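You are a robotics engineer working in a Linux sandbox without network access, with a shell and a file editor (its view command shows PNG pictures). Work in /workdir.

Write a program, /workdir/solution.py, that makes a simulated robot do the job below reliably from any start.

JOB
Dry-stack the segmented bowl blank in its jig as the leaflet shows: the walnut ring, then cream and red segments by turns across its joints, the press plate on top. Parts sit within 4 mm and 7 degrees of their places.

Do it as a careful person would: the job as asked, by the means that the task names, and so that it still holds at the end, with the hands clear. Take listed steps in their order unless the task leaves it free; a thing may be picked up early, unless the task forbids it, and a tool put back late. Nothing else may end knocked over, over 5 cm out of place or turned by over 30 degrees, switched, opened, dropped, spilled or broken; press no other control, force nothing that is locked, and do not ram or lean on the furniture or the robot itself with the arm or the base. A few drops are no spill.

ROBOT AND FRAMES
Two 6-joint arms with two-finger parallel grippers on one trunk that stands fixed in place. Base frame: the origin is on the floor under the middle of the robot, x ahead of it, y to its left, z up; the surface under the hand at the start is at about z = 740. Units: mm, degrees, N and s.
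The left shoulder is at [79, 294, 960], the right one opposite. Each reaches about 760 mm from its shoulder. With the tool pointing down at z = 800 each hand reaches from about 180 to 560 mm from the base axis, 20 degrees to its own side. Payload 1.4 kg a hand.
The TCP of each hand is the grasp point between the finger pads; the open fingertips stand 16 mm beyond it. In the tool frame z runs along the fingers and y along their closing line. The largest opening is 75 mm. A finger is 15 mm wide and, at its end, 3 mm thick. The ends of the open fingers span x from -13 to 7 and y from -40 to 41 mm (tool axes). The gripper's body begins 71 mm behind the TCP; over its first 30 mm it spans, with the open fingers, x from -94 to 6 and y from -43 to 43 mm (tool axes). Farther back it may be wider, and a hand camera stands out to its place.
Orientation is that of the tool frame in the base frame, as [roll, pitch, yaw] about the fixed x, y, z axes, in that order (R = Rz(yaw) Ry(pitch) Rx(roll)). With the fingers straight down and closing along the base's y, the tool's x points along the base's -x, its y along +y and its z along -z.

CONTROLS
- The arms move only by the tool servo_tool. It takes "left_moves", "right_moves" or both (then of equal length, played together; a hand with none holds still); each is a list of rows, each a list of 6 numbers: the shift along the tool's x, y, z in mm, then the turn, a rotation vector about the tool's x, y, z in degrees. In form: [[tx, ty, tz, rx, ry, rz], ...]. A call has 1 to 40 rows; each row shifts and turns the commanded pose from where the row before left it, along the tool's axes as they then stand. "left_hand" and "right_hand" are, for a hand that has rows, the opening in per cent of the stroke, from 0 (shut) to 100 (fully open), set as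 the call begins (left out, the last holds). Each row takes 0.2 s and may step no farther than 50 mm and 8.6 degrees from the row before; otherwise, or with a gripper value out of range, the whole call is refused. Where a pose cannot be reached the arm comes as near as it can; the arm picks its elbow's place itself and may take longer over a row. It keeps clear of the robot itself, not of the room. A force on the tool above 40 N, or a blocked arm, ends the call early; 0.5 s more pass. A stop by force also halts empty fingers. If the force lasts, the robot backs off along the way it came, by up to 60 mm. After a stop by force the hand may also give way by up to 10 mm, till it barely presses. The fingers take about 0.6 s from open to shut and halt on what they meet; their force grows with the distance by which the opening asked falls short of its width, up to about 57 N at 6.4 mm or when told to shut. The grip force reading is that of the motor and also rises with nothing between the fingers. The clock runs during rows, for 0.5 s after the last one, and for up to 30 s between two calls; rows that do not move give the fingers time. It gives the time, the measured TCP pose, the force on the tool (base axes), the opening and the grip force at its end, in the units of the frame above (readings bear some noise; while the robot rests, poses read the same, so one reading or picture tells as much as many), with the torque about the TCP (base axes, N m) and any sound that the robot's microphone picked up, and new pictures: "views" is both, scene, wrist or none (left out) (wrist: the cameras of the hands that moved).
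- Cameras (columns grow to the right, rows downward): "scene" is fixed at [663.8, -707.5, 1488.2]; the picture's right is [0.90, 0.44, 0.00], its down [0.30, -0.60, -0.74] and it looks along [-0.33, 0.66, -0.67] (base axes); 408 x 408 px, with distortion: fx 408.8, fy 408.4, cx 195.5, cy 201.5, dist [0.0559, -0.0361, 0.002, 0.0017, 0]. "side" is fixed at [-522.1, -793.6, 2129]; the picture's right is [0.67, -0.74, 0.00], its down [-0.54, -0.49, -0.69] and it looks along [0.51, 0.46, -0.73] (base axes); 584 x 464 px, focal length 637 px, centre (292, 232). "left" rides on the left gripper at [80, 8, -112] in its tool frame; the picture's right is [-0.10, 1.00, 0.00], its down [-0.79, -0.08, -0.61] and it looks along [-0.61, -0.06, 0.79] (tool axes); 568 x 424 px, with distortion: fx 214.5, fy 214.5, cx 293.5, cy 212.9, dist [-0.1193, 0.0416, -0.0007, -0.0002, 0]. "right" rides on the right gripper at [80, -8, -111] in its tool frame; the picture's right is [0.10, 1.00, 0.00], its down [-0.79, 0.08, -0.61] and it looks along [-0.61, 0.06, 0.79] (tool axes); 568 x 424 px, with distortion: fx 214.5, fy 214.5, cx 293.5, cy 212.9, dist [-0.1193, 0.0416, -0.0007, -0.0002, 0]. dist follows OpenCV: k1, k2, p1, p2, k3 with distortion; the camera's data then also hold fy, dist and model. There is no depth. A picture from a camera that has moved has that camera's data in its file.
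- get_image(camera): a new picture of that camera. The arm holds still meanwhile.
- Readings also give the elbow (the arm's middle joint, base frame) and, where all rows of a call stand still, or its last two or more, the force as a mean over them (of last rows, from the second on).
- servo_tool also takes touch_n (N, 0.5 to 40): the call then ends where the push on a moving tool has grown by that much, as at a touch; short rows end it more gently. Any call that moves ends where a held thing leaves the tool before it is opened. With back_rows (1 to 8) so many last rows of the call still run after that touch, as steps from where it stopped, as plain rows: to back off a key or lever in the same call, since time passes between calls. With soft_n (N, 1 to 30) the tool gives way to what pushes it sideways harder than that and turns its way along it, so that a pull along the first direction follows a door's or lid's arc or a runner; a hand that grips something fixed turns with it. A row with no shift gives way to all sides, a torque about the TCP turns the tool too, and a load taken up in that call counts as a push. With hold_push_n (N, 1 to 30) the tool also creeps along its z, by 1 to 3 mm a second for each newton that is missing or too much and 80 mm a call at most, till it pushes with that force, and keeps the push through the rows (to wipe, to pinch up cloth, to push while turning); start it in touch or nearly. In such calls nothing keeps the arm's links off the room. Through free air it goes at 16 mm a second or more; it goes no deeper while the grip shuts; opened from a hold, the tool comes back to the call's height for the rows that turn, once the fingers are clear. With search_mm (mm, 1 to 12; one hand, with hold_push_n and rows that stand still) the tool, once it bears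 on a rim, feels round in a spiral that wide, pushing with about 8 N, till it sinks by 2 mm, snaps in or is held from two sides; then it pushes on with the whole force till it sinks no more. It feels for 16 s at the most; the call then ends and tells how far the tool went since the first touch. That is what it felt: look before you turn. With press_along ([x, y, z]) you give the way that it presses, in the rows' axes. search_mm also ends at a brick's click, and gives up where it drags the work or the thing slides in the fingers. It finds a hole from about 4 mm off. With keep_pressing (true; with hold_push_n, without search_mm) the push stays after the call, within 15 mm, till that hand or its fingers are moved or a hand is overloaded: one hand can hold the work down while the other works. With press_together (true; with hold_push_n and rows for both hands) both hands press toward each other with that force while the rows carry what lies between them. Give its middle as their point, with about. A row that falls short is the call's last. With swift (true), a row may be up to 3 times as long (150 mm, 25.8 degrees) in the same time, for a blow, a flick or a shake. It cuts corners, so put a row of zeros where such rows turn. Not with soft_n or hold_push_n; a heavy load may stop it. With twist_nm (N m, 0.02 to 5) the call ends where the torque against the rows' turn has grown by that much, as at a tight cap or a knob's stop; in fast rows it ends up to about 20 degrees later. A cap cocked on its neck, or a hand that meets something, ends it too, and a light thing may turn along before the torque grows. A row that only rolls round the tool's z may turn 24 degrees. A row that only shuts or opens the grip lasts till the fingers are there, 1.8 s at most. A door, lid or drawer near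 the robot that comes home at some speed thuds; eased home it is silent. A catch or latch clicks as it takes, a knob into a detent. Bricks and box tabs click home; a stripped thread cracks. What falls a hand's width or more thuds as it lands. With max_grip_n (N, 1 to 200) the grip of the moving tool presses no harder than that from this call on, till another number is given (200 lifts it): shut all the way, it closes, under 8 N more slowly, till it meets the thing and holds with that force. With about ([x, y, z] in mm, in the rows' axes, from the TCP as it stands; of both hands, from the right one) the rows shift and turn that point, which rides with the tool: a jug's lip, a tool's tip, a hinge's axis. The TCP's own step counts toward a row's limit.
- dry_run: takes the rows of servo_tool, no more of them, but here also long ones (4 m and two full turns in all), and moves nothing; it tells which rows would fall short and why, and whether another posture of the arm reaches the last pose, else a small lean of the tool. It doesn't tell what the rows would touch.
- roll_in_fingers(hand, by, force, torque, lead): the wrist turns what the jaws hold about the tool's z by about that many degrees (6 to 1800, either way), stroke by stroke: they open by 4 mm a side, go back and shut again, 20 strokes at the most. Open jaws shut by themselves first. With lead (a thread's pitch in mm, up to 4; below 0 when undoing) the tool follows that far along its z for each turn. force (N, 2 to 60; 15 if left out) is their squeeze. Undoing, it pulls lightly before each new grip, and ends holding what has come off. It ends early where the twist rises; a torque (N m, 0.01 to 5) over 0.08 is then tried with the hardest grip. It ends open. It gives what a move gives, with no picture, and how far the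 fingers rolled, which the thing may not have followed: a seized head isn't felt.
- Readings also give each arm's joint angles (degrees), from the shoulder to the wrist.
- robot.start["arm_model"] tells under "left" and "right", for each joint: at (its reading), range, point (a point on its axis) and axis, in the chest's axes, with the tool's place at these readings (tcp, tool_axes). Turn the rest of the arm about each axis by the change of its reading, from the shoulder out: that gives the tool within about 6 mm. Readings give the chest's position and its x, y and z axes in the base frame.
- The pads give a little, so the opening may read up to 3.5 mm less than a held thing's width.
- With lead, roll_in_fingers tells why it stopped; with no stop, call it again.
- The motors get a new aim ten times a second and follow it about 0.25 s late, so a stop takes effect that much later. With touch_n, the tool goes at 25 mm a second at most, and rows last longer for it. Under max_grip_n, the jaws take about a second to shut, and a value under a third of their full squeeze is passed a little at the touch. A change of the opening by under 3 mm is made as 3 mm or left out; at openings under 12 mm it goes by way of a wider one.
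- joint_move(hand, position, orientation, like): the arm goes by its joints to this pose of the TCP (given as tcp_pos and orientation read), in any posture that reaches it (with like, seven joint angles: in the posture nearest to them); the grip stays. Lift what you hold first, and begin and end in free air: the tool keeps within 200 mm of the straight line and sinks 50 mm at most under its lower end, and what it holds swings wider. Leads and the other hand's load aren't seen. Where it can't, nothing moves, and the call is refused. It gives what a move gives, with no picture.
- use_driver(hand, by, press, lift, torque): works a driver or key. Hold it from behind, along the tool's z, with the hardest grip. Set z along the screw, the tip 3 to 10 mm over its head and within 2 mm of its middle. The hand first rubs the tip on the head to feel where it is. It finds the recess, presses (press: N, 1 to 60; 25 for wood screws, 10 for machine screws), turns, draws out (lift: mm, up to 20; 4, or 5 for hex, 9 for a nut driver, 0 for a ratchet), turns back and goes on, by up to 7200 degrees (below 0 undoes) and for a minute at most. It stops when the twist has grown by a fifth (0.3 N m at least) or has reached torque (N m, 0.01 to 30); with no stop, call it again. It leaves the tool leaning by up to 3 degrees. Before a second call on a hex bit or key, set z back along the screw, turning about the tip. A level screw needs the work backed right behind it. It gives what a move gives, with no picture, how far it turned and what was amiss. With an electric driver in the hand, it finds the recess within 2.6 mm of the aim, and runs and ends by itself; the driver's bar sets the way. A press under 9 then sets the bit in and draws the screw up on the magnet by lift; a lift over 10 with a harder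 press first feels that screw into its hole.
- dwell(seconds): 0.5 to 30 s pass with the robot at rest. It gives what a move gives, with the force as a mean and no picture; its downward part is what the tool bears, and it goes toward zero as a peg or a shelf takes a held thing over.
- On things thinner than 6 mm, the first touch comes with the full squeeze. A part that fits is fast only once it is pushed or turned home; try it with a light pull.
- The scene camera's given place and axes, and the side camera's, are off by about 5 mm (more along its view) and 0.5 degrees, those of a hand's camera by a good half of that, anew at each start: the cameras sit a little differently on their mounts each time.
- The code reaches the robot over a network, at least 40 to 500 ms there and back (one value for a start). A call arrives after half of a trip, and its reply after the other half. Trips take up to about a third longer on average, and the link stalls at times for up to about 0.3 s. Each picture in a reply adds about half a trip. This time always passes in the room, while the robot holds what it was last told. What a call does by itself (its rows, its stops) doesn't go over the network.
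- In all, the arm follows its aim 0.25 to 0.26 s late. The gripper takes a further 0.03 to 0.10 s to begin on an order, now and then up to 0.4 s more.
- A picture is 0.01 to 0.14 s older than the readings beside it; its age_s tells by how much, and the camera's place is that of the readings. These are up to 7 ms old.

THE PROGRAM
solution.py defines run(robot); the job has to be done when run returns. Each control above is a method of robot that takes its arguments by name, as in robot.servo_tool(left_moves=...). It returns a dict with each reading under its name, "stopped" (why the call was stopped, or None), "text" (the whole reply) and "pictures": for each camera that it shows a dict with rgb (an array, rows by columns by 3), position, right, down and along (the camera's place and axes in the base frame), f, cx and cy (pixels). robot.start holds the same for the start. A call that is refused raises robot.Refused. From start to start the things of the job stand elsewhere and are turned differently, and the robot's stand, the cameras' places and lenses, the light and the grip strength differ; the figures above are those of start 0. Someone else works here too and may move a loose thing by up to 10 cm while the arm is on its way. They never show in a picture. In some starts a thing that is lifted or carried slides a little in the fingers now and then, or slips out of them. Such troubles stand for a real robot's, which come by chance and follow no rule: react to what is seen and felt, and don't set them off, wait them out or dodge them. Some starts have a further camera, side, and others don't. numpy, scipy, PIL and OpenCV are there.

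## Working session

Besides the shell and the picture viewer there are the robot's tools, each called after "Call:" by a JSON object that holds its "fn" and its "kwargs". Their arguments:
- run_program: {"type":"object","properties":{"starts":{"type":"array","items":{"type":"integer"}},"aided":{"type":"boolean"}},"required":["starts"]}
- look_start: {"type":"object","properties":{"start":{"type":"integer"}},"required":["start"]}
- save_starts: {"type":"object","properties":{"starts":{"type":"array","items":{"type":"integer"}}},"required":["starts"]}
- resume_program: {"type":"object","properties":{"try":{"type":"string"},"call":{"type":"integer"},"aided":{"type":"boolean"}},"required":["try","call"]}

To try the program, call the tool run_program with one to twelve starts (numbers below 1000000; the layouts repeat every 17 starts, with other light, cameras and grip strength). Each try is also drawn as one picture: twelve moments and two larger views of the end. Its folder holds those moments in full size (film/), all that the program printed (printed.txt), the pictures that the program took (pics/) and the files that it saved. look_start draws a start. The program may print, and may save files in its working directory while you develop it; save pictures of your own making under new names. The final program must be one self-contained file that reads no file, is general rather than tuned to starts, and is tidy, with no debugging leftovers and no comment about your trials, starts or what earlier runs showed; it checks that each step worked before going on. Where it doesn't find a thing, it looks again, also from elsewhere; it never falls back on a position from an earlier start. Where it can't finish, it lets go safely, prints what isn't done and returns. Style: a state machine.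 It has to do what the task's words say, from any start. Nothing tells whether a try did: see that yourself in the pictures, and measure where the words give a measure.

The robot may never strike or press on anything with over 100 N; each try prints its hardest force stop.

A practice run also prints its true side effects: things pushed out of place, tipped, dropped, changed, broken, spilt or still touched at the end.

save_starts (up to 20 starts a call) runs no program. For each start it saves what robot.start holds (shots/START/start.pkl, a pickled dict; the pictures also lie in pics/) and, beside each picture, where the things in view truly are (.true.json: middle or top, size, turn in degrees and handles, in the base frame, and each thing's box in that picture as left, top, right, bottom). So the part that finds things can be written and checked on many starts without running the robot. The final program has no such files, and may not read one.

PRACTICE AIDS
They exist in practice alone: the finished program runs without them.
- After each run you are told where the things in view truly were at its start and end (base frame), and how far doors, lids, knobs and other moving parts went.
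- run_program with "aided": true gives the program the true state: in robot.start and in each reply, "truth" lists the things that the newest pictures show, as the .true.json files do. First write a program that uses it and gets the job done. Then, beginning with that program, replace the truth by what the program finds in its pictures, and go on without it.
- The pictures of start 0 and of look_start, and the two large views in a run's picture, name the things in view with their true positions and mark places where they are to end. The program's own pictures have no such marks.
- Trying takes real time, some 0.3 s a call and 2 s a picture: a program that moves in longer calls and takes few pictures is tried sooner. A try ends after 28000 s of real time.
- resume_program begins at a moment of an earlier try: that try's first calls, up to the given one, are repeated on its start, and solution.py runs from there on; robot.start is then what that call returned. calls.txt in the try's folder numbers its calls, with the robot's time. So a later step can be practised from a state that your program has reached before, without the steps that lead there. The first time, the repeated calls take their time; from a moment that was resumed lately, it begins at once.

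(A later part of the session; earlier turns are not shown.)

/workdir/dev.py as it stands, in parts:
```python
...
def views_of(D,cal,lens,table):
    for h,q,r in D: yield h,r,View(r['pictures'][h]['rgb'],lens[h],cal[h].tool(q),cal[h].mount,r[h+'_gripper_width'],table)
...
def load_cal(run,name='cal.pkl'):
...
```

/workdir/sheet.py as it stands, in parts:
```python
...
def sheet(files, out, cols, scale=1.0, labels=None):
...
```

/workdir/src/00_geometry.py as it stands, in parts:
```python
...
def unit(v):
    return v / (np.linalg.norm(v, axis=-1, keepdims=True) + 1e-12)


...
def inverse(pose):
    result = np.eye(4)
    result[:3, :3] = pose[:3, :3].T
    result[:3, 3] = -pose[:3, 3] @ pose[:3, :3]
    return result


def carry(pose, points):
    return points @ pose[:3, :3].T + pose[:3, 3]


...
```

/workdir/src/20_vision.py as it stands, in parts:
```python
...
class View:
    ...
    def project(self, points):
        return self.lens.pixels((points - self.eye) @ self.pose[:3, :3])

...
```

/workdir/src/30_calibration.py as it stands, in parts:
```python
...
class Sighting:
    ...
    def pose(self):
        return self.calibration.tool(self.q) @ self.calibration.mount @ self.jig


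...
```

View /workdir/v/a.png

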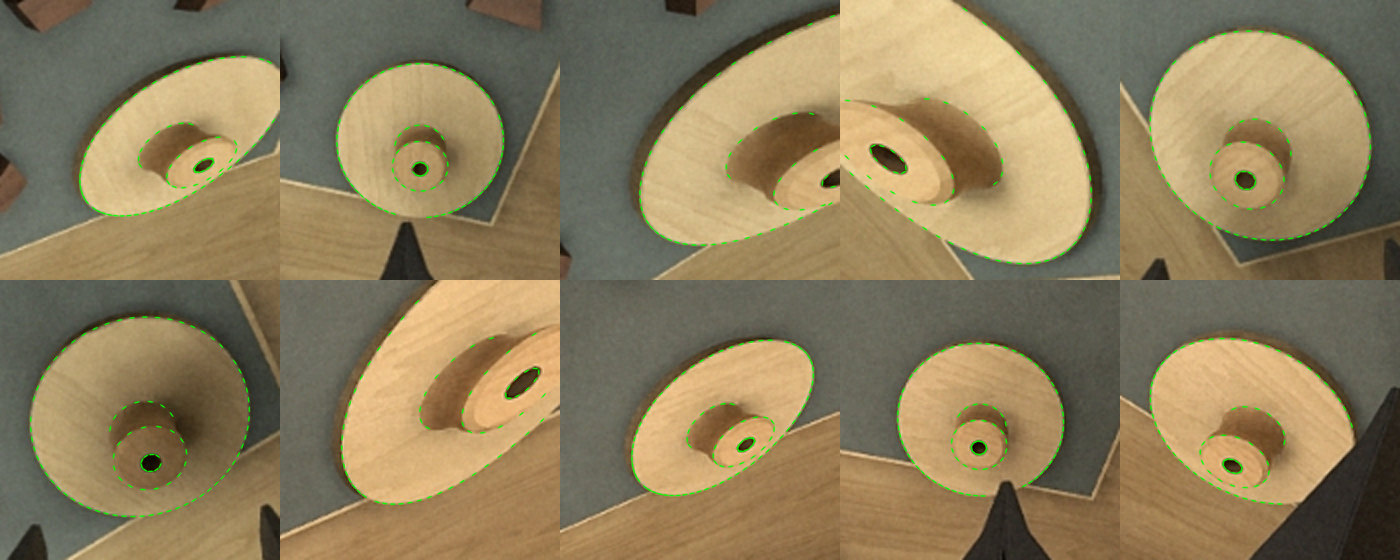

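```bash
cd /workdir
cat > /tmp/a.py <<'E'
import sys; sys.path.insert(0,'/workdir')
from dims import *
ims=[]
for run in('004_start1','004_start12'):
    D,cal,lens,table=load_cal(run); A=list(views_of(D,cal,lens,table))
    O=[o for o in pickle.load(open(f'runs/{run}/obs.pkl','rb')) if o['kind']=='jig' and o['count']>110]
    def obl(o):
        e=inverse(o['cam'])[:3,3]; return -np.hypot(*e[:2])/np.linalg.norm(e)**2
    for o in sorted(O,key=obl)[:3]:
        v=A[o['k']][2]; P=v.pose@o['cam']; e=inverse(o['cam'])[:3,3]; t=unit(np.cross(Z,e))
        a,z=np.meshgrid(np.arange(-14,14,.1),np.arange(62,-5,-.1)); u=v.project(carry(P,a[...,None]*t+z[...,None]*Z)).astype(np.float32)
        im=cv2.remap((np.exp(v.image)-12).clip(0,255).astype(np.uint8)[...,::-1].copy(),u,None,cv2.INTER_CUBIC)
        for x in(-5,-4,0,4,5): cv2.line(im,(140+10*x,0),(140+10*x,60),(0,0,255)); cv2.line(im,(140+10*x,300),(140+10*x,360),(0,0,255))
        for zz in(0,48,50,52,54): cv2.line(im,(0,620-10*zz),(80,620-10*zz),(0,160,0))
        ims.append(im)
sheet(ims,'v/a.png',6)
E
python /tmp/a.py
```

```text
(no output)
```

View /workdir/v/a.png

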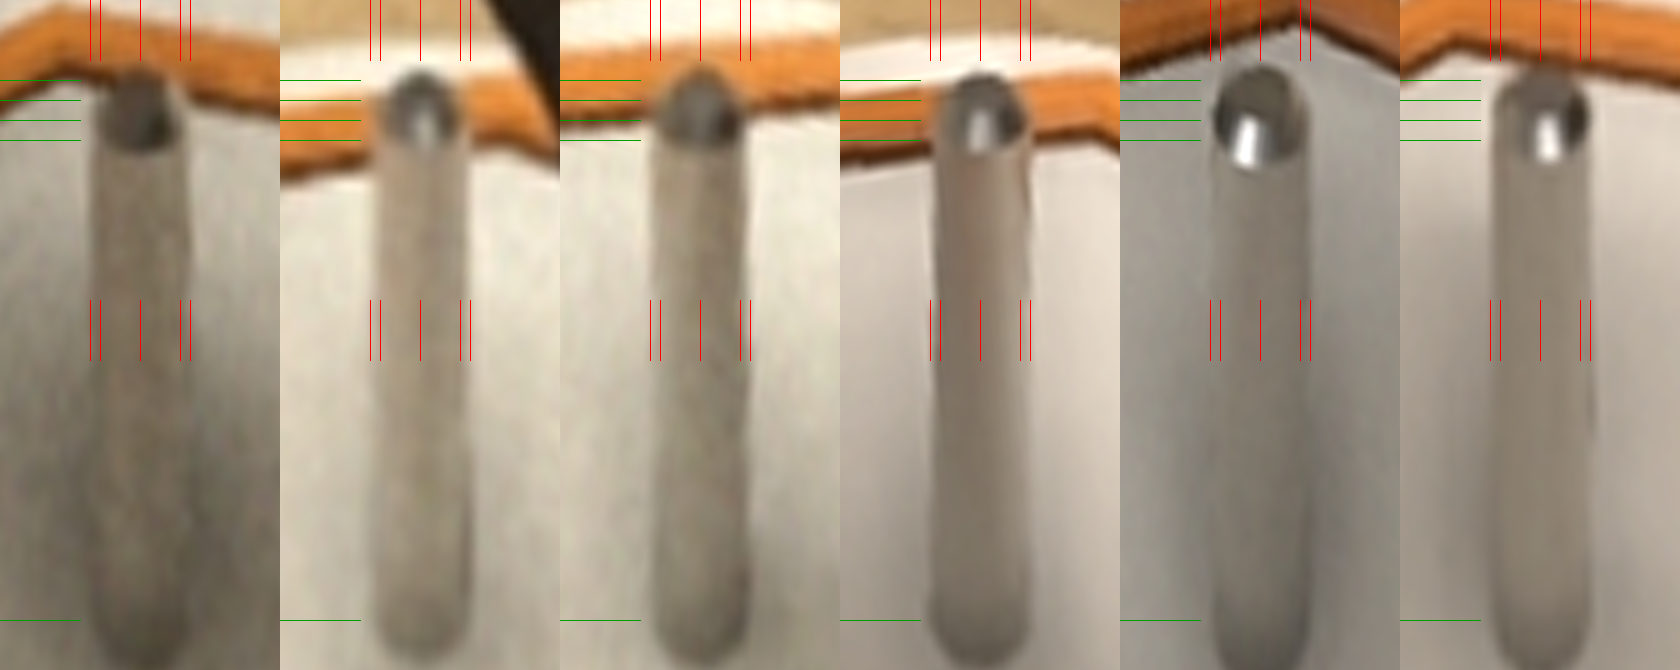

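```bash
cd /workdir; ls; ls runs; cat src/00_geometry.py src/10_shapes.py
```

```text
dev.py
dims.py
hid0.py
jig0.py
kin0.py
pics
plot.py
probe_base.py
probe_ctl.py
runs
sheet.py
shots
solution.py
src
start0
struct.pkl
struct_fit.py
struct_fit2.py
truth.py
v
vis0.py
002_start0
003_start1
004_start1
004_start12
004_start6
005_start1
006_start1
007_start2
008_start1
008_start10
008_start11
008_start13
008_start14
008_start4
008_start7
008_start9
009_start0
009_start5
009_start8
"""Dry-stacks the segmented bowl blank in its jig.

The hand cameras find the parts by fitting their known shapes to the edges in
the pictures. Views of the jig calibrate the arms first. Every grip and every
placing is steered by a picture from close by and checked by another.
Lengths are in mm and angles in degrees; poses are 4 x 4 matrices.
"""
import itertools

import cv2
import numpy as np
from scipy.optimize import least_squares, linear_sum_assignment
from scipy.spatial import ConvexHull
from scipy.spatial.transform import Rotation

X, Y, Z = np.eye(3)


# ------------------------------------------------------------------- poses

def unit(v):
    return v / (np.linalg.norm(v, axis=-1, keepdims=True) + 1e-12)


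def turn(rotation_vector):
    pose = np.eye(4)
    pose[:3, :3] = cv2.Rodrigues(np.radians(np.asarray(rotation_vector, float)))[0]
    return pose


def shift(vector):
    pose = np.eye(4)
    pose[:3, 3] = vector
    return pose


def inverse(pose):
    result = np.eye(4)
    result[:3, :3] = pose[:3, :3].T
    result[:3, 3] = -pose[:3, 3] @ pose[:3, :3]
    return result


def carry(pose, points):
    return points @ pose[:3, :3].T + pose[:3, 3]


def moved(pose, step):
    """The pose shifted by step[:3] and turned by step[3:] about its own origin."""
    result = turn(step[3:]) @ pose
    result[:3, 3] = pose[:3, 3] + step[:3]
    return result


def step_between(start, end):
    rotation = Rotation.from_matrix(end[:3, :3] @ start[:3, :3].T)
    return np.r_[end[:3, 3] - start[:3, 3], rotation.as_rotvec(degrees=True)]


def heading(vector):
    return np.degrees(np.arctan2(vector[1], vector[0]))


def direction(angle):
    return np.array([np.cos(np.radians(angle)), np.sin(np.radians(angle)), 0.0])


def angle_between(a, b):
    return np.degrees(np.arccos(np.clip(unit(a) @ unit(b), -1, 1)))


def spread(*deviations):
    return np.diag(np.square(deviations, dtype=float))


# -------------------------------------------------------------- kinematics

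FINGERS_DOWN = turn(180 * Y)
WRIST = np.array([-44.0, 0.0, -166.3])
UPPER_ARM, FOREARM, ELBOW_SET, WRIST_LINK = 264.0, 245.0, 60.0, 74.0


def arm_base(side):
    return np.array([60.0, 300.0 * side, 960.0])


def hand_pose(position, yaw, lean=0.0, roll=0.0):
    """Fingers down, leant about the level line across `yaw`, then rolled about themselves."""
    return shift(position) @ turn(yaw * Z) @ turn(lean * Y) @ turn(roll * Z) @ FINGERS_DOWN


def forward(side, q):
    """The tool's pose for six joint angles; side is 1 (left) or -1 (right)."""
    pitch = q[1] + q[2] + q[3] - 180
    angles = np.radians([q[1], q[1] + q[2], q[1] + q[2] - 90, pitch + 180])
    links = np.array([UPPER_ARM, FOREARM, ELBOW_SET, WRIST_LINK])
    wrist = (arm_base(side) + (20 + links @ np.sin(angles)) * direction(-side * q[0])
             + links @ np.cos(angles) * Z)
    pose = (turn(-side * q[0] * Z) @ turn(pitch * Y) @ turn(side * (q[4] - 90) * X)
            @ turn(side * q[5] * Z) @ FINGERS_DOWN)
    pose[:3, 3] = wrist - pose[:3, :3] @ WRIST
    return pose


def backward(side, poses):
    """The joint angles for a pose or an array of poses; the elbow is straight where out of reach."""
    wrist = poses[..., :3, 3] + poses[..., :3, :3] @ WRIST - arm_base(side)
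    azimuth = np.arctan2(wrist[..., 1], wrist[..., 0])
    cos, sin = np.cos(azimuth)[..., None], np.sin(azimuth)[..., None]
    axes = poses[..., :3, :3] @ FINGERS_DOWN[:3, :3]
    outward = cos * axes[..., 0, :] + sin * axes[..., 1, :]
    across = cos * axes[..., 1, :] - sin * axes[..., 0, :]
    pitch = np.arctan2(outward[..., 2], axes[..., 2, 2])
    roll = -np.arcsin(np.clip(across[..., 2], -1, 1))
    yaw = np.arctan2(across[..., 0], across[..., 1])
    out = np.hypot(wrist[..., 0], wrist[..., 1]) + WRIST_LINK * np.sin(pitch) - 20
    up = wrist[..., 2] + WRIST_LINK * np.cos(pitch)
    lower = np.hypot(FOREARM, ELBOW_SET)
    bend = np.arccos(np.clip((out ** 2 + up ** 2 - UPPER_ARM ** 2 - lower ** 2)
                             / (2 * UPPER_ARM * lower), -1, 1))
    shoulder = np.arctan2(out, up) - np.arctan2(lower * np.sin(bend), UPPER_ARM + lower * np.cos(bend))
    elbow = bend + np.arctan2(ELBOW_SET, FOREARM)
    return np.degrees(np.stack([-side * azimuth, shoulder, elbow, pitch + np.pi - shoulder - elbow,
                                np.pi / 2 + side * roll, side * yaw], -1))


# ------------------------------------------------------------------ shapes

THICKNESS = 18.0
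TRAY_HEIGHT = 9.0
JIG_HEIGHT, JIG_RADIUS = 25.5, 85.0
FENCE_INNER, FENCE_OUTER, FENCE_HEIGHT = 59.1, 67.15, 5.0
PIN_RADIUS, PIN_HEIGHT = 5.0, 52.5
PLATE_RADIUS, PLATE_HEIGHT = 55.0, 8.0
KNOB_RADIUS, KNOB_TOP, BORE_RADIUS = 15.0, 32.0, 6.0
TIP, STROKE = 16.0, 75.0
MITRE = np.tan(np.radians(22.5))


def polygon(corners, radius, first=0.0):
    return radius * np.array([direction(first + 360 * k / corners)[:2] for k in range(corners)])


def prism(outline, bottom, top):
    return np.array([[x, y, z] for z in (bottom, top) for x, y in outline], float)


def edge(start, end, normal, other, tint, span, piece=7.0):
    """Pieces of the edge between two faces with these normals, the narrower `span` wide."""
    count = max(1, round(np.linalg.norm(end - start) / piece) - 1)
    places = np.linspace(0, 1, count + 2)[1:-1]
    return [(start + (end - start) * t, unit(end - start), normal, other, tint, span) for t in places]


def prism_edges(outline, bottom, top, tint, facing=1, uprights=True):
    """The edges of a prism on an anticlockwise outline; facing -1 makes it a hole."""
    pieces = []
    corners = np.c_[outline, np.zeros(len(outline))]
    normals = facing * np.cross(unit(np.roll(corners, -1, 0) - corners), Z)
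    for k, corner in enumerate(corners):
        following = corners[(k + 1) % len(corners)]
        for z, cap in ((bottom, -Z), (top, Z)):
            pieces += edge(corner + z * Z, following + z * Z, normals[k], cap, tint, top - bottom)
        if uprights:
            pieces += edge(corner + bottom * Z, corner + top * Z, normals[k], normals[k - 1],
                           tint, top - bottom, 6.0)
    return pieces


def rim(radius, z, cap, tint, span, count, facing=1):
    outwards = [direction(360 * k / count) for k in range(count)]
    return [(radius * n + z * Z, np.cross(Z, n), facing * n, cap, tint, span) for n in outwards]


class Shape:
    """Convex solids, which hide and obstruct, and pieces of their edges, which are fitted."""

    def __init__(self, solids, pieces=()):
        self.solids = solids
        self.corners = np.vstack(solids)
        self.radius = np.linalg.norm(self.corners, axis=1).max()
        self.planes = [np.unique(ConvexHull(solid).equations.round(5), axis=0) for solid in solids]
        if pieces:
            self.points, self.tangents, self.normals, self.others, self.tints, self.spans = (
                np.array(column) for column in zip(*pieces))

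    def distance(self, points):
        """About how far each point lies outside; negative inside."""
        return np.min([(points @ p[:, :3].T + p[:, 3]).max(-1) for p in self.planes], axis=0)

    def hides(self, points, eye, margin):
        """Which points it hides from the eye when grown by the margin."""
        hidden = np.zeros(len(points), bool)
        for planes in self.planes:
            height = points @ planes[:, :3].T + planes[:, 3] - margin
            rate = (eye - points) @ planes[:, :3].T
            crossing = -height / np.where(np.abs(rate) < 1e-9, 1e-9, rate)
            enter = np.where(rate < 0, crossing, 0).max(1)
            leave = np.where(rate >= 0, crossing, 1).min(1)
            hidden |= enter < leave
        return hidden


def segment_shape(tint, length, width):
    """Its x runs along it and its y points out of the ring."""
    short = length - 2 * width * MITRE
    outline = np.array([[-short, -width], [short, -width], [length, width], [-length, width]]) / 2
    half = THICKNESS / 2
    return Shape([prism(outline, -half, half)], prism_edges(outline, -half, half, tint))


def jig_shape():
    """Its origin is the foot of the pin, and its x is square to a side of the fence."""
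    inner, outer = (polygon(8, reach / np.cos(np.radians(22.5)), 22.5) for reach in (FENCE_INNER, FENCE_OUTER))
    fence = [prism([inner[k - 1], outer[k - 1], outer[k], inner[k]], 0, FENCE_HEIGHT) for k in range(8)]
    pieces = (prism_edges(outer, 0, FENCE_HEIGHT, 'fence', uprights=False)
              + prism_edges(inner, 0, FENCE_HEIGHT, 'fence', facing=-1, uprights=False)
              + rim(JIG_RADIUS, 0, Z, 'white', 100, 64))
    return Shape([prism(polygon(24, JIG_RADIUS), -JIG_HEIGHT, 0),
                  prism(polygon(8, PIN_RADIUS + 0.5), 0, PIN_HEIGHT), *fence], pieces)


def plate_shape():
    """Its origin is the middle of its underside."""
    pieces = (rim(PLATE_RADIUS, 0, -Z, 'plate', PLATE_HEIGHT, 48)
              + rim(PLATE_RADIUS, PLATE_HEIGHT, Z, 'plate', PLATE_HEIGHT, 48)
              + rim(KNOB_RADIUS, KNOB_TOP, Z, 'plain', KNOB_TOP - PLATE_HEIGHT, 16)
              + rim(BORE_RADIUS, KNOB_TOP, Z, 'plain', KNOB_TOP, 10, facing=-1))
    return Shape([prism(polygon(24, PLATE_RADIUS), 0, PLATE_HEIGHT),
                  prism(polygon(12, KNOB_RADIUS), PLATE_HEIGHT, KNOB_TOP)], pieces)


WIDTHS = {'walnut': 24.0, 'cream': 26.0, 'red': 26.0, 'plate': 2 * KNOB_RADIUS}
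SHAPES = {'walnut': segment_shape('walnut', 47.0, WIDTHS['walnut']),
          'cream': segment_shape('cream', 53.8, WIDTHS['cream']),
          'red': segment_shape('red', 53.8, WIDTHS['red']),
          'plate': plate_shape(), 'jig': jig_shape()}

# A finger's sections along the tool's z: z, the x of its back edge, its thickness at the front edge.
FINGER_FRONT = 7.0
FINGER = np.array([[16, -4, 2], [6, -14, 3.3], [-9, -28, 5.5], [-24, -48, 13], [-34, -72, 18.5],
                   [-42, -95, 22], [-62, -95, 24]])


def finger_solids(opening):
    return [np.array([[x, side * (opening / 2 + y), z] for z, back, thick in pair
                      for x, y in ((FINGER_FRONT, 0), (FINGER_FRONT, thick), (back, 0), (back, thick / 2))])
            for side in (1, -1) for pair in zip(FINGER, FINGER[1:])]


def box(low, high):
    return np.array(list(itertools.product(*zip(low, high))), float)


PALM = [box((-95, -45, -85), (8, 45, -52)), box((-75, -30, -200), (-10, 30, -85))]
```

```bash
cd /workdir; cat src/20_vision.py src/30_calibration.py
```

```text
# ---------------------------------------------------------------- pictures

def ramp(value, start, end):
    return np.clip((value - start) / (end - start), 0, 1)


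class Lens:
    def __init__(self, picture):
        self.focal = np.array([picture['f'], picture.get('fy', picture['f'])])
        self.centre = np.array([picture['cx'], picture['cy']])
        self.distortion = np.array(picture.get('dist', np.zeros(5)), float)
        self.height, self.width = picture['rgb'].shape[:2]
        pixels = np.dstack(np.meshgrid(np.arange(self.width), np.arange(self.height)))
        flat = (pixels - self.centre) / self.focal
        for _ in range(30):
            flat += 0.6 * (pixels - self.pixels(np.dstack([flat, np.ones(flat.shape[:2])]))) / self.focal
        self.rays = np.dstack([flat, np.ones(flat.shape[:2])])

    def pixels(self, points):
        """Where points, given in the camera's frame, show."""
        x, y = np.moveaxis(points[..., :2] / np.maximum(points[..., 2:], 1e-3), -1, 0).clip(-3, 3)
        k1, k2, p1, p2, k3 = self.distortion
        r = x * x + y * y
        gain = 1 + r * (k1 + r * (k2 + r * k3))
        return self.centre + self.focal * np.stack([x * gain + 2 * p1 * x * y + p2 * (r + 2 * x * x),
                                                    y * gain + p1 * (r + 2 * y * y) + 2 * p2 * x * y], -1)


def sample(image, pixels):
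    """The image's values at fractional pixel places."""
    flat = pixels.reshape(len(pixels), -1, 2).astype(np.float32)
    values = cv2.remap(image, flat, None, cv2.INTER_LINEAR, borderMode=cv2.BORDER_REPLICATE)
    return values.reshape(pixels.shape[:-1] + image.shape[2:])


class View:
    """A hand camera's picture, with the camera's place and how well each pixel matches each tint."""

    def __init__(self, rgb, lens, tool, mount, opening, table):
        self.lens, self.tool, self.table = lens, tool, table
        self.pose = tool @ mount
        self.eye = self.pose[:3, 3]
        self.image = np.log(rgb.astype(np.float32) + 12)
        hand = np.zeros(rgb.shape[:2], np.uint8)
        for solid in finger_solids(opening) + PALM:
            outline = lens.pixels(carry(inverse(mount), solid)).clip(-2000, 2000)
            cv2.fillConvexPoly(hand, cv2.convexHull(outline.round().astype(np.int32)), 1)
        self.unobstructed = cv2.dilate(hand, cv2.getStructuringElement(cv2.MORPH_ELLIPSE, (7, 7))) == 0
        self.unobstructed[:3] = self.unobstructed[-3:] = False
        self.unobstructed[:, :3] = self.unobstructed[:, -3:] = False
        rays = lens.rays @ self.pose[:3, :3].T
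        self.ground = self.eye + rays * ((self.eye[2] - table) / np.maximum(-rays[..., 2:], 1e-3))
        self.workplace = self.unobstructed & np.all(
            (self.ground[..., :2] > WORKPLACE[0]) & (self.ground[..., :2] < WORKPLACE[1]), -1)
        self.tints = self.classify()
        self.blurred = {}

    def classify(self):
        """Colours are taken relative to the table's wood, which cancels light and colour cast."""
        r, g, b = cv2.split(cv2.GaussianBlur(self.image, (0, 0), 0.7))
        redness, yellowness, light = r - g, g - b, g
        wood = self.workplace & (r - b > 0.3) & (r - b < 1.0) & (redness < 0.4) & (redness > 0.05) & (light > 4.3)
        if wood.sum() < 200:
            wood = self.unobstructed
        self.wood = [np.median(channel[wood]) for channel in (redness, yellowness, light)]
        redness, yellowness, light = (channel - np.median(channel[wood]) for channel in (redness, yellowness, light))
        self.features = np.dstack([redness, yellowness, light])
        return {
            'fence': ramp(redness, 0.08, 0.2) * ramp(yellowness, -0.1, 0.1) * ramp(light, -1.2, -0.9),
            'white': ramp(yellowness, -0.12, -0.25) * ramp(light, -0.45, -0.2),
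            'walnut': ramp(redness, -0.12, 0.0) * ramp(redness, 0.45, 0.3) * ramp(light, -0.35, -0.6),
            'red': ramp(redness, 0.3, 0.45) * ramp(yellowness, 0.2, 0.0),
            'cream': ramp(light, 0.05, 0.25),
            'plate': ramp(light, 0.05, 0.25),
            'dark': ramp(light, -0.6, -1.0),
            'plain': np.zeros_like(light),
        }

    def project(self, points):
        return self.lens.pixels((points - self.eye) @ self.pose[:3, :3])

    def shows(self, pixels):
        column, row = np.moveaxis(pixels.round().astype(int), -1, 0)
        return self.unobstructed[row.clip(0, self.lens.height - 1), column.clip(0, self.lens.width - 1)]

    def smooth(self, name, blur):
        """A tint, or for 'edges' the tensor of the colour gradients, blurred."""
        if (name, blur) not in self.blurred:
            if name == 'edges':
                dx, dy = (cv2.Sobel(self.image, -1, *order, scale=1 / 8) for order in ((1, 0), (0, 1)))
                layer = np.dstack([(dx * dx).sum(-1), (2 * dx * dy).sum(-1), (dy * dy).sum(-1)])
                layer /= layer[..., :1] + layer[..., 2:] + FAINT_EDGE ** 2
            else:
                layer = self.tints[name].astype(np.float32)
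            self.blurred[name, blur] = cv2.GaussianBlur(layer, (0, 0), blur)
        return self.blurred[name, blur]


WORKPLACE = np.array([[150.0, -520.0], [680.0, 680.0]])
FAINT_EDGE = 0.07


# ----------------------------------------------------------- shape fitting

class Outline:
    """The pieces of a shape's edges that a view shows, and how they move when its pose does."""

    def __init__(self, view, shape, pose, others):
        eye = carry(inverse(pose), view.eye)
        sight = eye - shape.points
        scale = view.lens.focal[0] / np.linalg.norm(sight, axis=1)
        facing = np.stack([(unit(sight) * n).sum(1) for n in (shape.normals, shape.others)])
        breadth = facing * shape.spans * scale
        border = facing.min(0) <= 0
        chosen = np.flatnonzero((facing.max(0) > 0) & (border | (breadth.min(0) > 3)))
        points = carry(pose, shape.points[chosen])
        keep = view.shows(view.project(points))
        if len(shape.solids) > 1:
            keep &= ~shape.hides(shape.points[chosen], eye, -0.7)
        for other in others:
            back = inverse(other.pose)
            keep &= ~other.shape.hides(carry(back, points), carry(back, view.eye), other.margin)
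        chosen, points = chosen[keep], points[keep]
        self.count = len(chosen)
        self.border, self.tints = border[chosen], shape.tints[chosen]
        self.pixels = view.project(points)
        gradient = np.stack([view.project(points + 0.1 * axis) - self.pixels for axis in (X, Y, Z)], -1) / 0.1
        self.along = unit(np.einsum('nij,nj->ni', gradient, shape.tangents[chosen] @ pose[:3, :3].T))
        outward = np.einsum('nij,nj->ni', gradient, (shape.normals + shape.others)[chosen] @ pose[:3, :3].T)
        self.across = self.along[:, ::-1] * [-1, 1]
        self.across *= np.where((self.across * outward).sum(1) < 0, -1, 1)[:, None]
        arms = np.radians(points - pose[:3, 3])
        self.motion = np.concatenate([gradient, np.cross(arms[:, None], gradient)], -1)
        narrow = breadth.max(0)[chosen]
        self.noise = 0.35 + np.where(narrow < 3, 0.6 * narrow, 0)

    def match(self, view, steps, blur):
        """For each trial step of the pose, how well edges and tints agree with the picture."""
        pixels = self.pixels[:, None] + np.einsum('nik,sk->nsi', self.motion, steps)
        x, y = self.across.T
        tensor = sample(view.smooth('edges', blur), pixels)
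        score = np.einsum('nsk,nk->ns', tensor, np.c_[x * x, x * y, y * y] - 0.25 * np.array([1, 0, 1]))
        gap = (1 + blur) * self.across[:, None]
        for tint in set(self.tints):
            these = (self.tints == tint) & self.border
            if these.any():
                layer = view.smooth(tint, blur)
                score[these] += sample(layer, (pixels - gap)[these]) - sample(layer, (pixels + gap)[these])
        return score.mean(0)

    def offsets(self, view, reach):
        """How far across each piece the best edge of the picture lies, and how clear it is."""
        places = np.arange(-reach - 1.0, reach + 1.1, 0.25)
        pixels = (self.pixels[:, None, None] + places[:, None, None] * self.across[:, None, None]
                  + np.array([-1.5, -0.5, 0.5, 1.5])[:, None] * self.along[:, None, None])
        profile = sample(view.image, pixels).mean(2)
        profile = np.exp(profile / 2)
        strength = np.linalg.norm(profile[:, 6:] - profile[:, :-6], axis=-1) / profile.mean((1, 2))[:, None] / 0.75
        before, here, after = strength[:, :-2], strength[:, 1:-1], strength[:, 2:]
        places = places[4:-4]
        worth = (here >= before) * (here > after) * here / (here + 2 * FAINT_EDGE) * np.exp(-(places / reach) ** 2)
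        best = (np.arange(self.count), worth.argmax(1))
        curve = np.minimum(before[best] - 2 * here[best] + after[best], -1e-6)
        offset = places[best[1]] + 0.125 * np.clip((before[best] - after[best]) / curve, -2, 2)
        return offset, ramp(here[best], 0.4 * FAINT_EDGE, 1.5 * FAINT_EDGE) * (worth[best] > 0)


class Fit:
    def __init__(self, pose, covariance, support=0.0, count=0, information=None):
        self.pose, self.covariance, self.information = pose, covariance, information
        self.support, self.count = support, count


FEWEST_PIECES = 8
TRIALS = np.random.default_rng(0).standard_normal((500, 6))
TRIALS = np.vstack([np.zeros(6), TRIALS, -TRIALS])


def search(view, shape, prior, covariance, others=()):
    """A rough pose: the best of many drawn round the prior one, in ever narrower rounds."""
    pose, scatter, stiffness = prior, covariance, np.linalg.inv(covariance)
    for _ in range(6):
        outline = Outline(view, shape, pose, others)
        if outline.count < FEWEST_PIECES:
            break
        width = np.sqrt(np.einsum('nik,kl,nil->', outline.motion, scatter, outline.motion) / outline.count / 2)
        steps = TRIALS @ np.linalg.cholesky(scatter).T
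        total = steps + step_between(prior, pose)
        score = (outline.match(view, steps, 3.0 if width > 6 else 1.6 if width > 2.5 else 0.8)
                 - 0.008 * np.einsum('sk,kl,sl->s', total, stiffness, total))
        best = steps[np.argsort(-score)[:30]]
        pose, scatter = moved(pose, best[:10].mean(0)), np.cov(best.T) + 0.05 * scatter
        if width < 1.5:
            break
    return pose


def refine(view, shape, pose, prior, covariance, others=()):
    """Draws the shape's edges onto the picture's and weighs that against the prior pose."""
    stiffness = np.linalg.inv(covariance)
    for reach in (3.0, 2.5, 2.0, 1.5, 1.5):
        outline = Outline(view, shape, pose, others)
        if outline.count < FEWEST_PIECES:
            return Fit(prior, covariance, count=outline.count)
        offset, clearness = outline.offsets(view, reach)
        rows = np.einsum('ni,nik->nk', outline.across, outline.motion)
        pull, step = stiffness @ step_between(pose, prior), np.zeros(6)
        for _ in range(3):
            miss = offset - rows @ step
            weight = clearness / outline.noise ** 2 / (1 + (miss / (0.4 * reach)) ** 2) ** 2
            information = rows.T @ (rows * weight[:, None])
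            step = np.linalg.solve(information + stiffness, rows.T @ (weight * offset) + pull)
        pose = moved(pose, step)
    support = np.mean(clearness * ramp(np.abs(miss) / outline.noise, 3.5, 1.5))
    return Fit(pose, np.linalg.inv(information + stiffness), support, outline.count, information)


def locate(view, shape, prior, covariance, others=()):
    return refine(view, shape, search(view, shape, prior, covariance, others), prior, covariance, others)


# ------------------------------------------------------------- calibration

NOMINAL_TABLE = 740.0
JOINT_PLAY = np.array([0.14, 0.06, 0.06, 0.08, 0.08, 0.08])


class Calibration:
    """How an arm and its camera truly lie.

    The values are the joints' offsets (6), the error of the TCP at a middle
    pose (3), the tilt of the arm's base (2) and the error of the camera's mount (6).
    """

    TYPICAL = np.r_[0, 0.75, 0.15, np.zeros(7), -0.65, np.zeros(6)]
    DEVIATIONS = np.array([0.5, 0.4, 0.6, 2.5, 2.5, 2.5, 2, 2, 2, 0.3, 0.3, 2.5, 2.5, 2.5, 0.25, 0.25, 0.15])

    def __init__(self, side, given_mount):
        self.side, self.given_mount = side, given_mount
        self.middle = hand_pose([400, 300 * side, 820], 0)
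        self.middle_joints = backward(side, self.middle)
        self.mount_prior = np.zeros(6), np.diag(1 / self.DEVIATIONS[11:])
        self.adopt(self.TYPICAL)

    def adopt(self, values):
        self.values = values.copy()
        self.mount = moved(self.given_mount, values[11:])
        self.base = turn([*values[9:11], 0])
        self.base[:3, 3] = self.middle[:3, 3] + values[6:9] - self.tool(self.middle_joints)[:3, 3]

    def correction(self, q):
        """The joints' offsets, and the sag of the wrist under the gripper's weight."""
        sag = np.zeros_like(q)
        sag[..., 3] = 0.5 * np.sin(np.radians(q[..., 1:4].sum(-1)))
        sag[..., 4] = 0.38 * np.cos(np.radians(q[..., 4]))
        return self.values[:6] + sag

    def tool(self, q):
        return self.base @ forward(self.side, q + self.correction(q))

    def joints(self, poses):
        """The joint readings at which the tool truly has these poses."""
        true = backward(self.side, inverse(self.base) @ poses)
        return true - self.correction(true - self.correction(true))

    def prior_residuals(self):
        mean, root = self.mount_prior
        return np.r_[((self.values - self.TYPICAL) / self.DEVIATIONS)[:11], root @ (self.values[11:] - mean)]

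    def jacobian(self, q, ahead=np.eye(4)):
        """How a frame that rides on the tool moves for a degree of each joint."""
        here = self.tool(q) @ ahead
        return np.array([step_between(here, self.tool(q + 0.01 * e) @ ahead) / 0.01 for e in np.eye(6)]).T


class Sighting:
    """The jig's pose before one arm's camera."""

    def __init__(self, calibration, q, view, fit):
        self.calibration, self.q = calibration, q
        self.jig = inverse(view.pose) @ fit.pose
        play = calibration.jacobian(q, calibration.mount @ self.jig) * JOINT_PLAY
        doubt = np.linalg.inv(fit.information + 1e-4 * np.eye(6)) + play @ play.T + spread(.2, .2, .4, .1, .1, .1)
        self.root = np.linalg.inv(np.linalg.cholesky(doubt))

    @property
    def pose(self):
        return self.calibration.tool(self.q) @ self.calibration.mount @ self.jig


def tempered(residuals, limit):
    return residuals / np.sqrt(1 + np.sum(residuals ** 2, -1, keepdims=True) / limit ** 2)


def calibrate(calibrations, sightings):
    """Makes the jig lie level and, unless it was moved, in one place. Returns the table's height."""
    size = len(Calibration.DEVIATIONS)
    first_place = 2 * size + 1

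    def residuals(unknowns, slack):
        for k, calibration in enumerate(calibrations):
            calibration.adopt(unknowns[k * size:(k + 1) * size])
        table, places = unknowns[2 * size], unknowns[first_place:].reshape(-1, 3)
        misses = [s.root @ step_between(shift([x, y, table + JIG_HEIGHT]) @ turn(yaw * Z), s.pose)
                  for s, (x, y, yaw) in zip(sightings, places)]
        return np.concatenate([*(c.prior_residuals() for c in calibrations), [(table - NOMINAL_TABLE) / 2],
                               tempered(np.array(misses), 6 + 10 * slack).ravel(),
                               tempered(np.diff(places, axis=0) / slack, 5).ravel()])

    poses = [s.pose for s in sightings]
    yaws = np.unwrap([heading(pose[:3, 0]) for pose in poses], period=360)
    unknowns = np.concatenate([*(c.values for c in calibrations), [NOMINAL_TABLE],
                               *([*pose[:2, 3], yaw] for pose, yaw in zip(poses, yaws))])
    for slack in (4.0, 1.0, 0.3):
        unknowns = least_squares(residuals, unknowns, args=(slack,), max_nfev=6, x_scale='jac').x
    residuals(unknowns, slack)
    return unknowns[2 * size]
```

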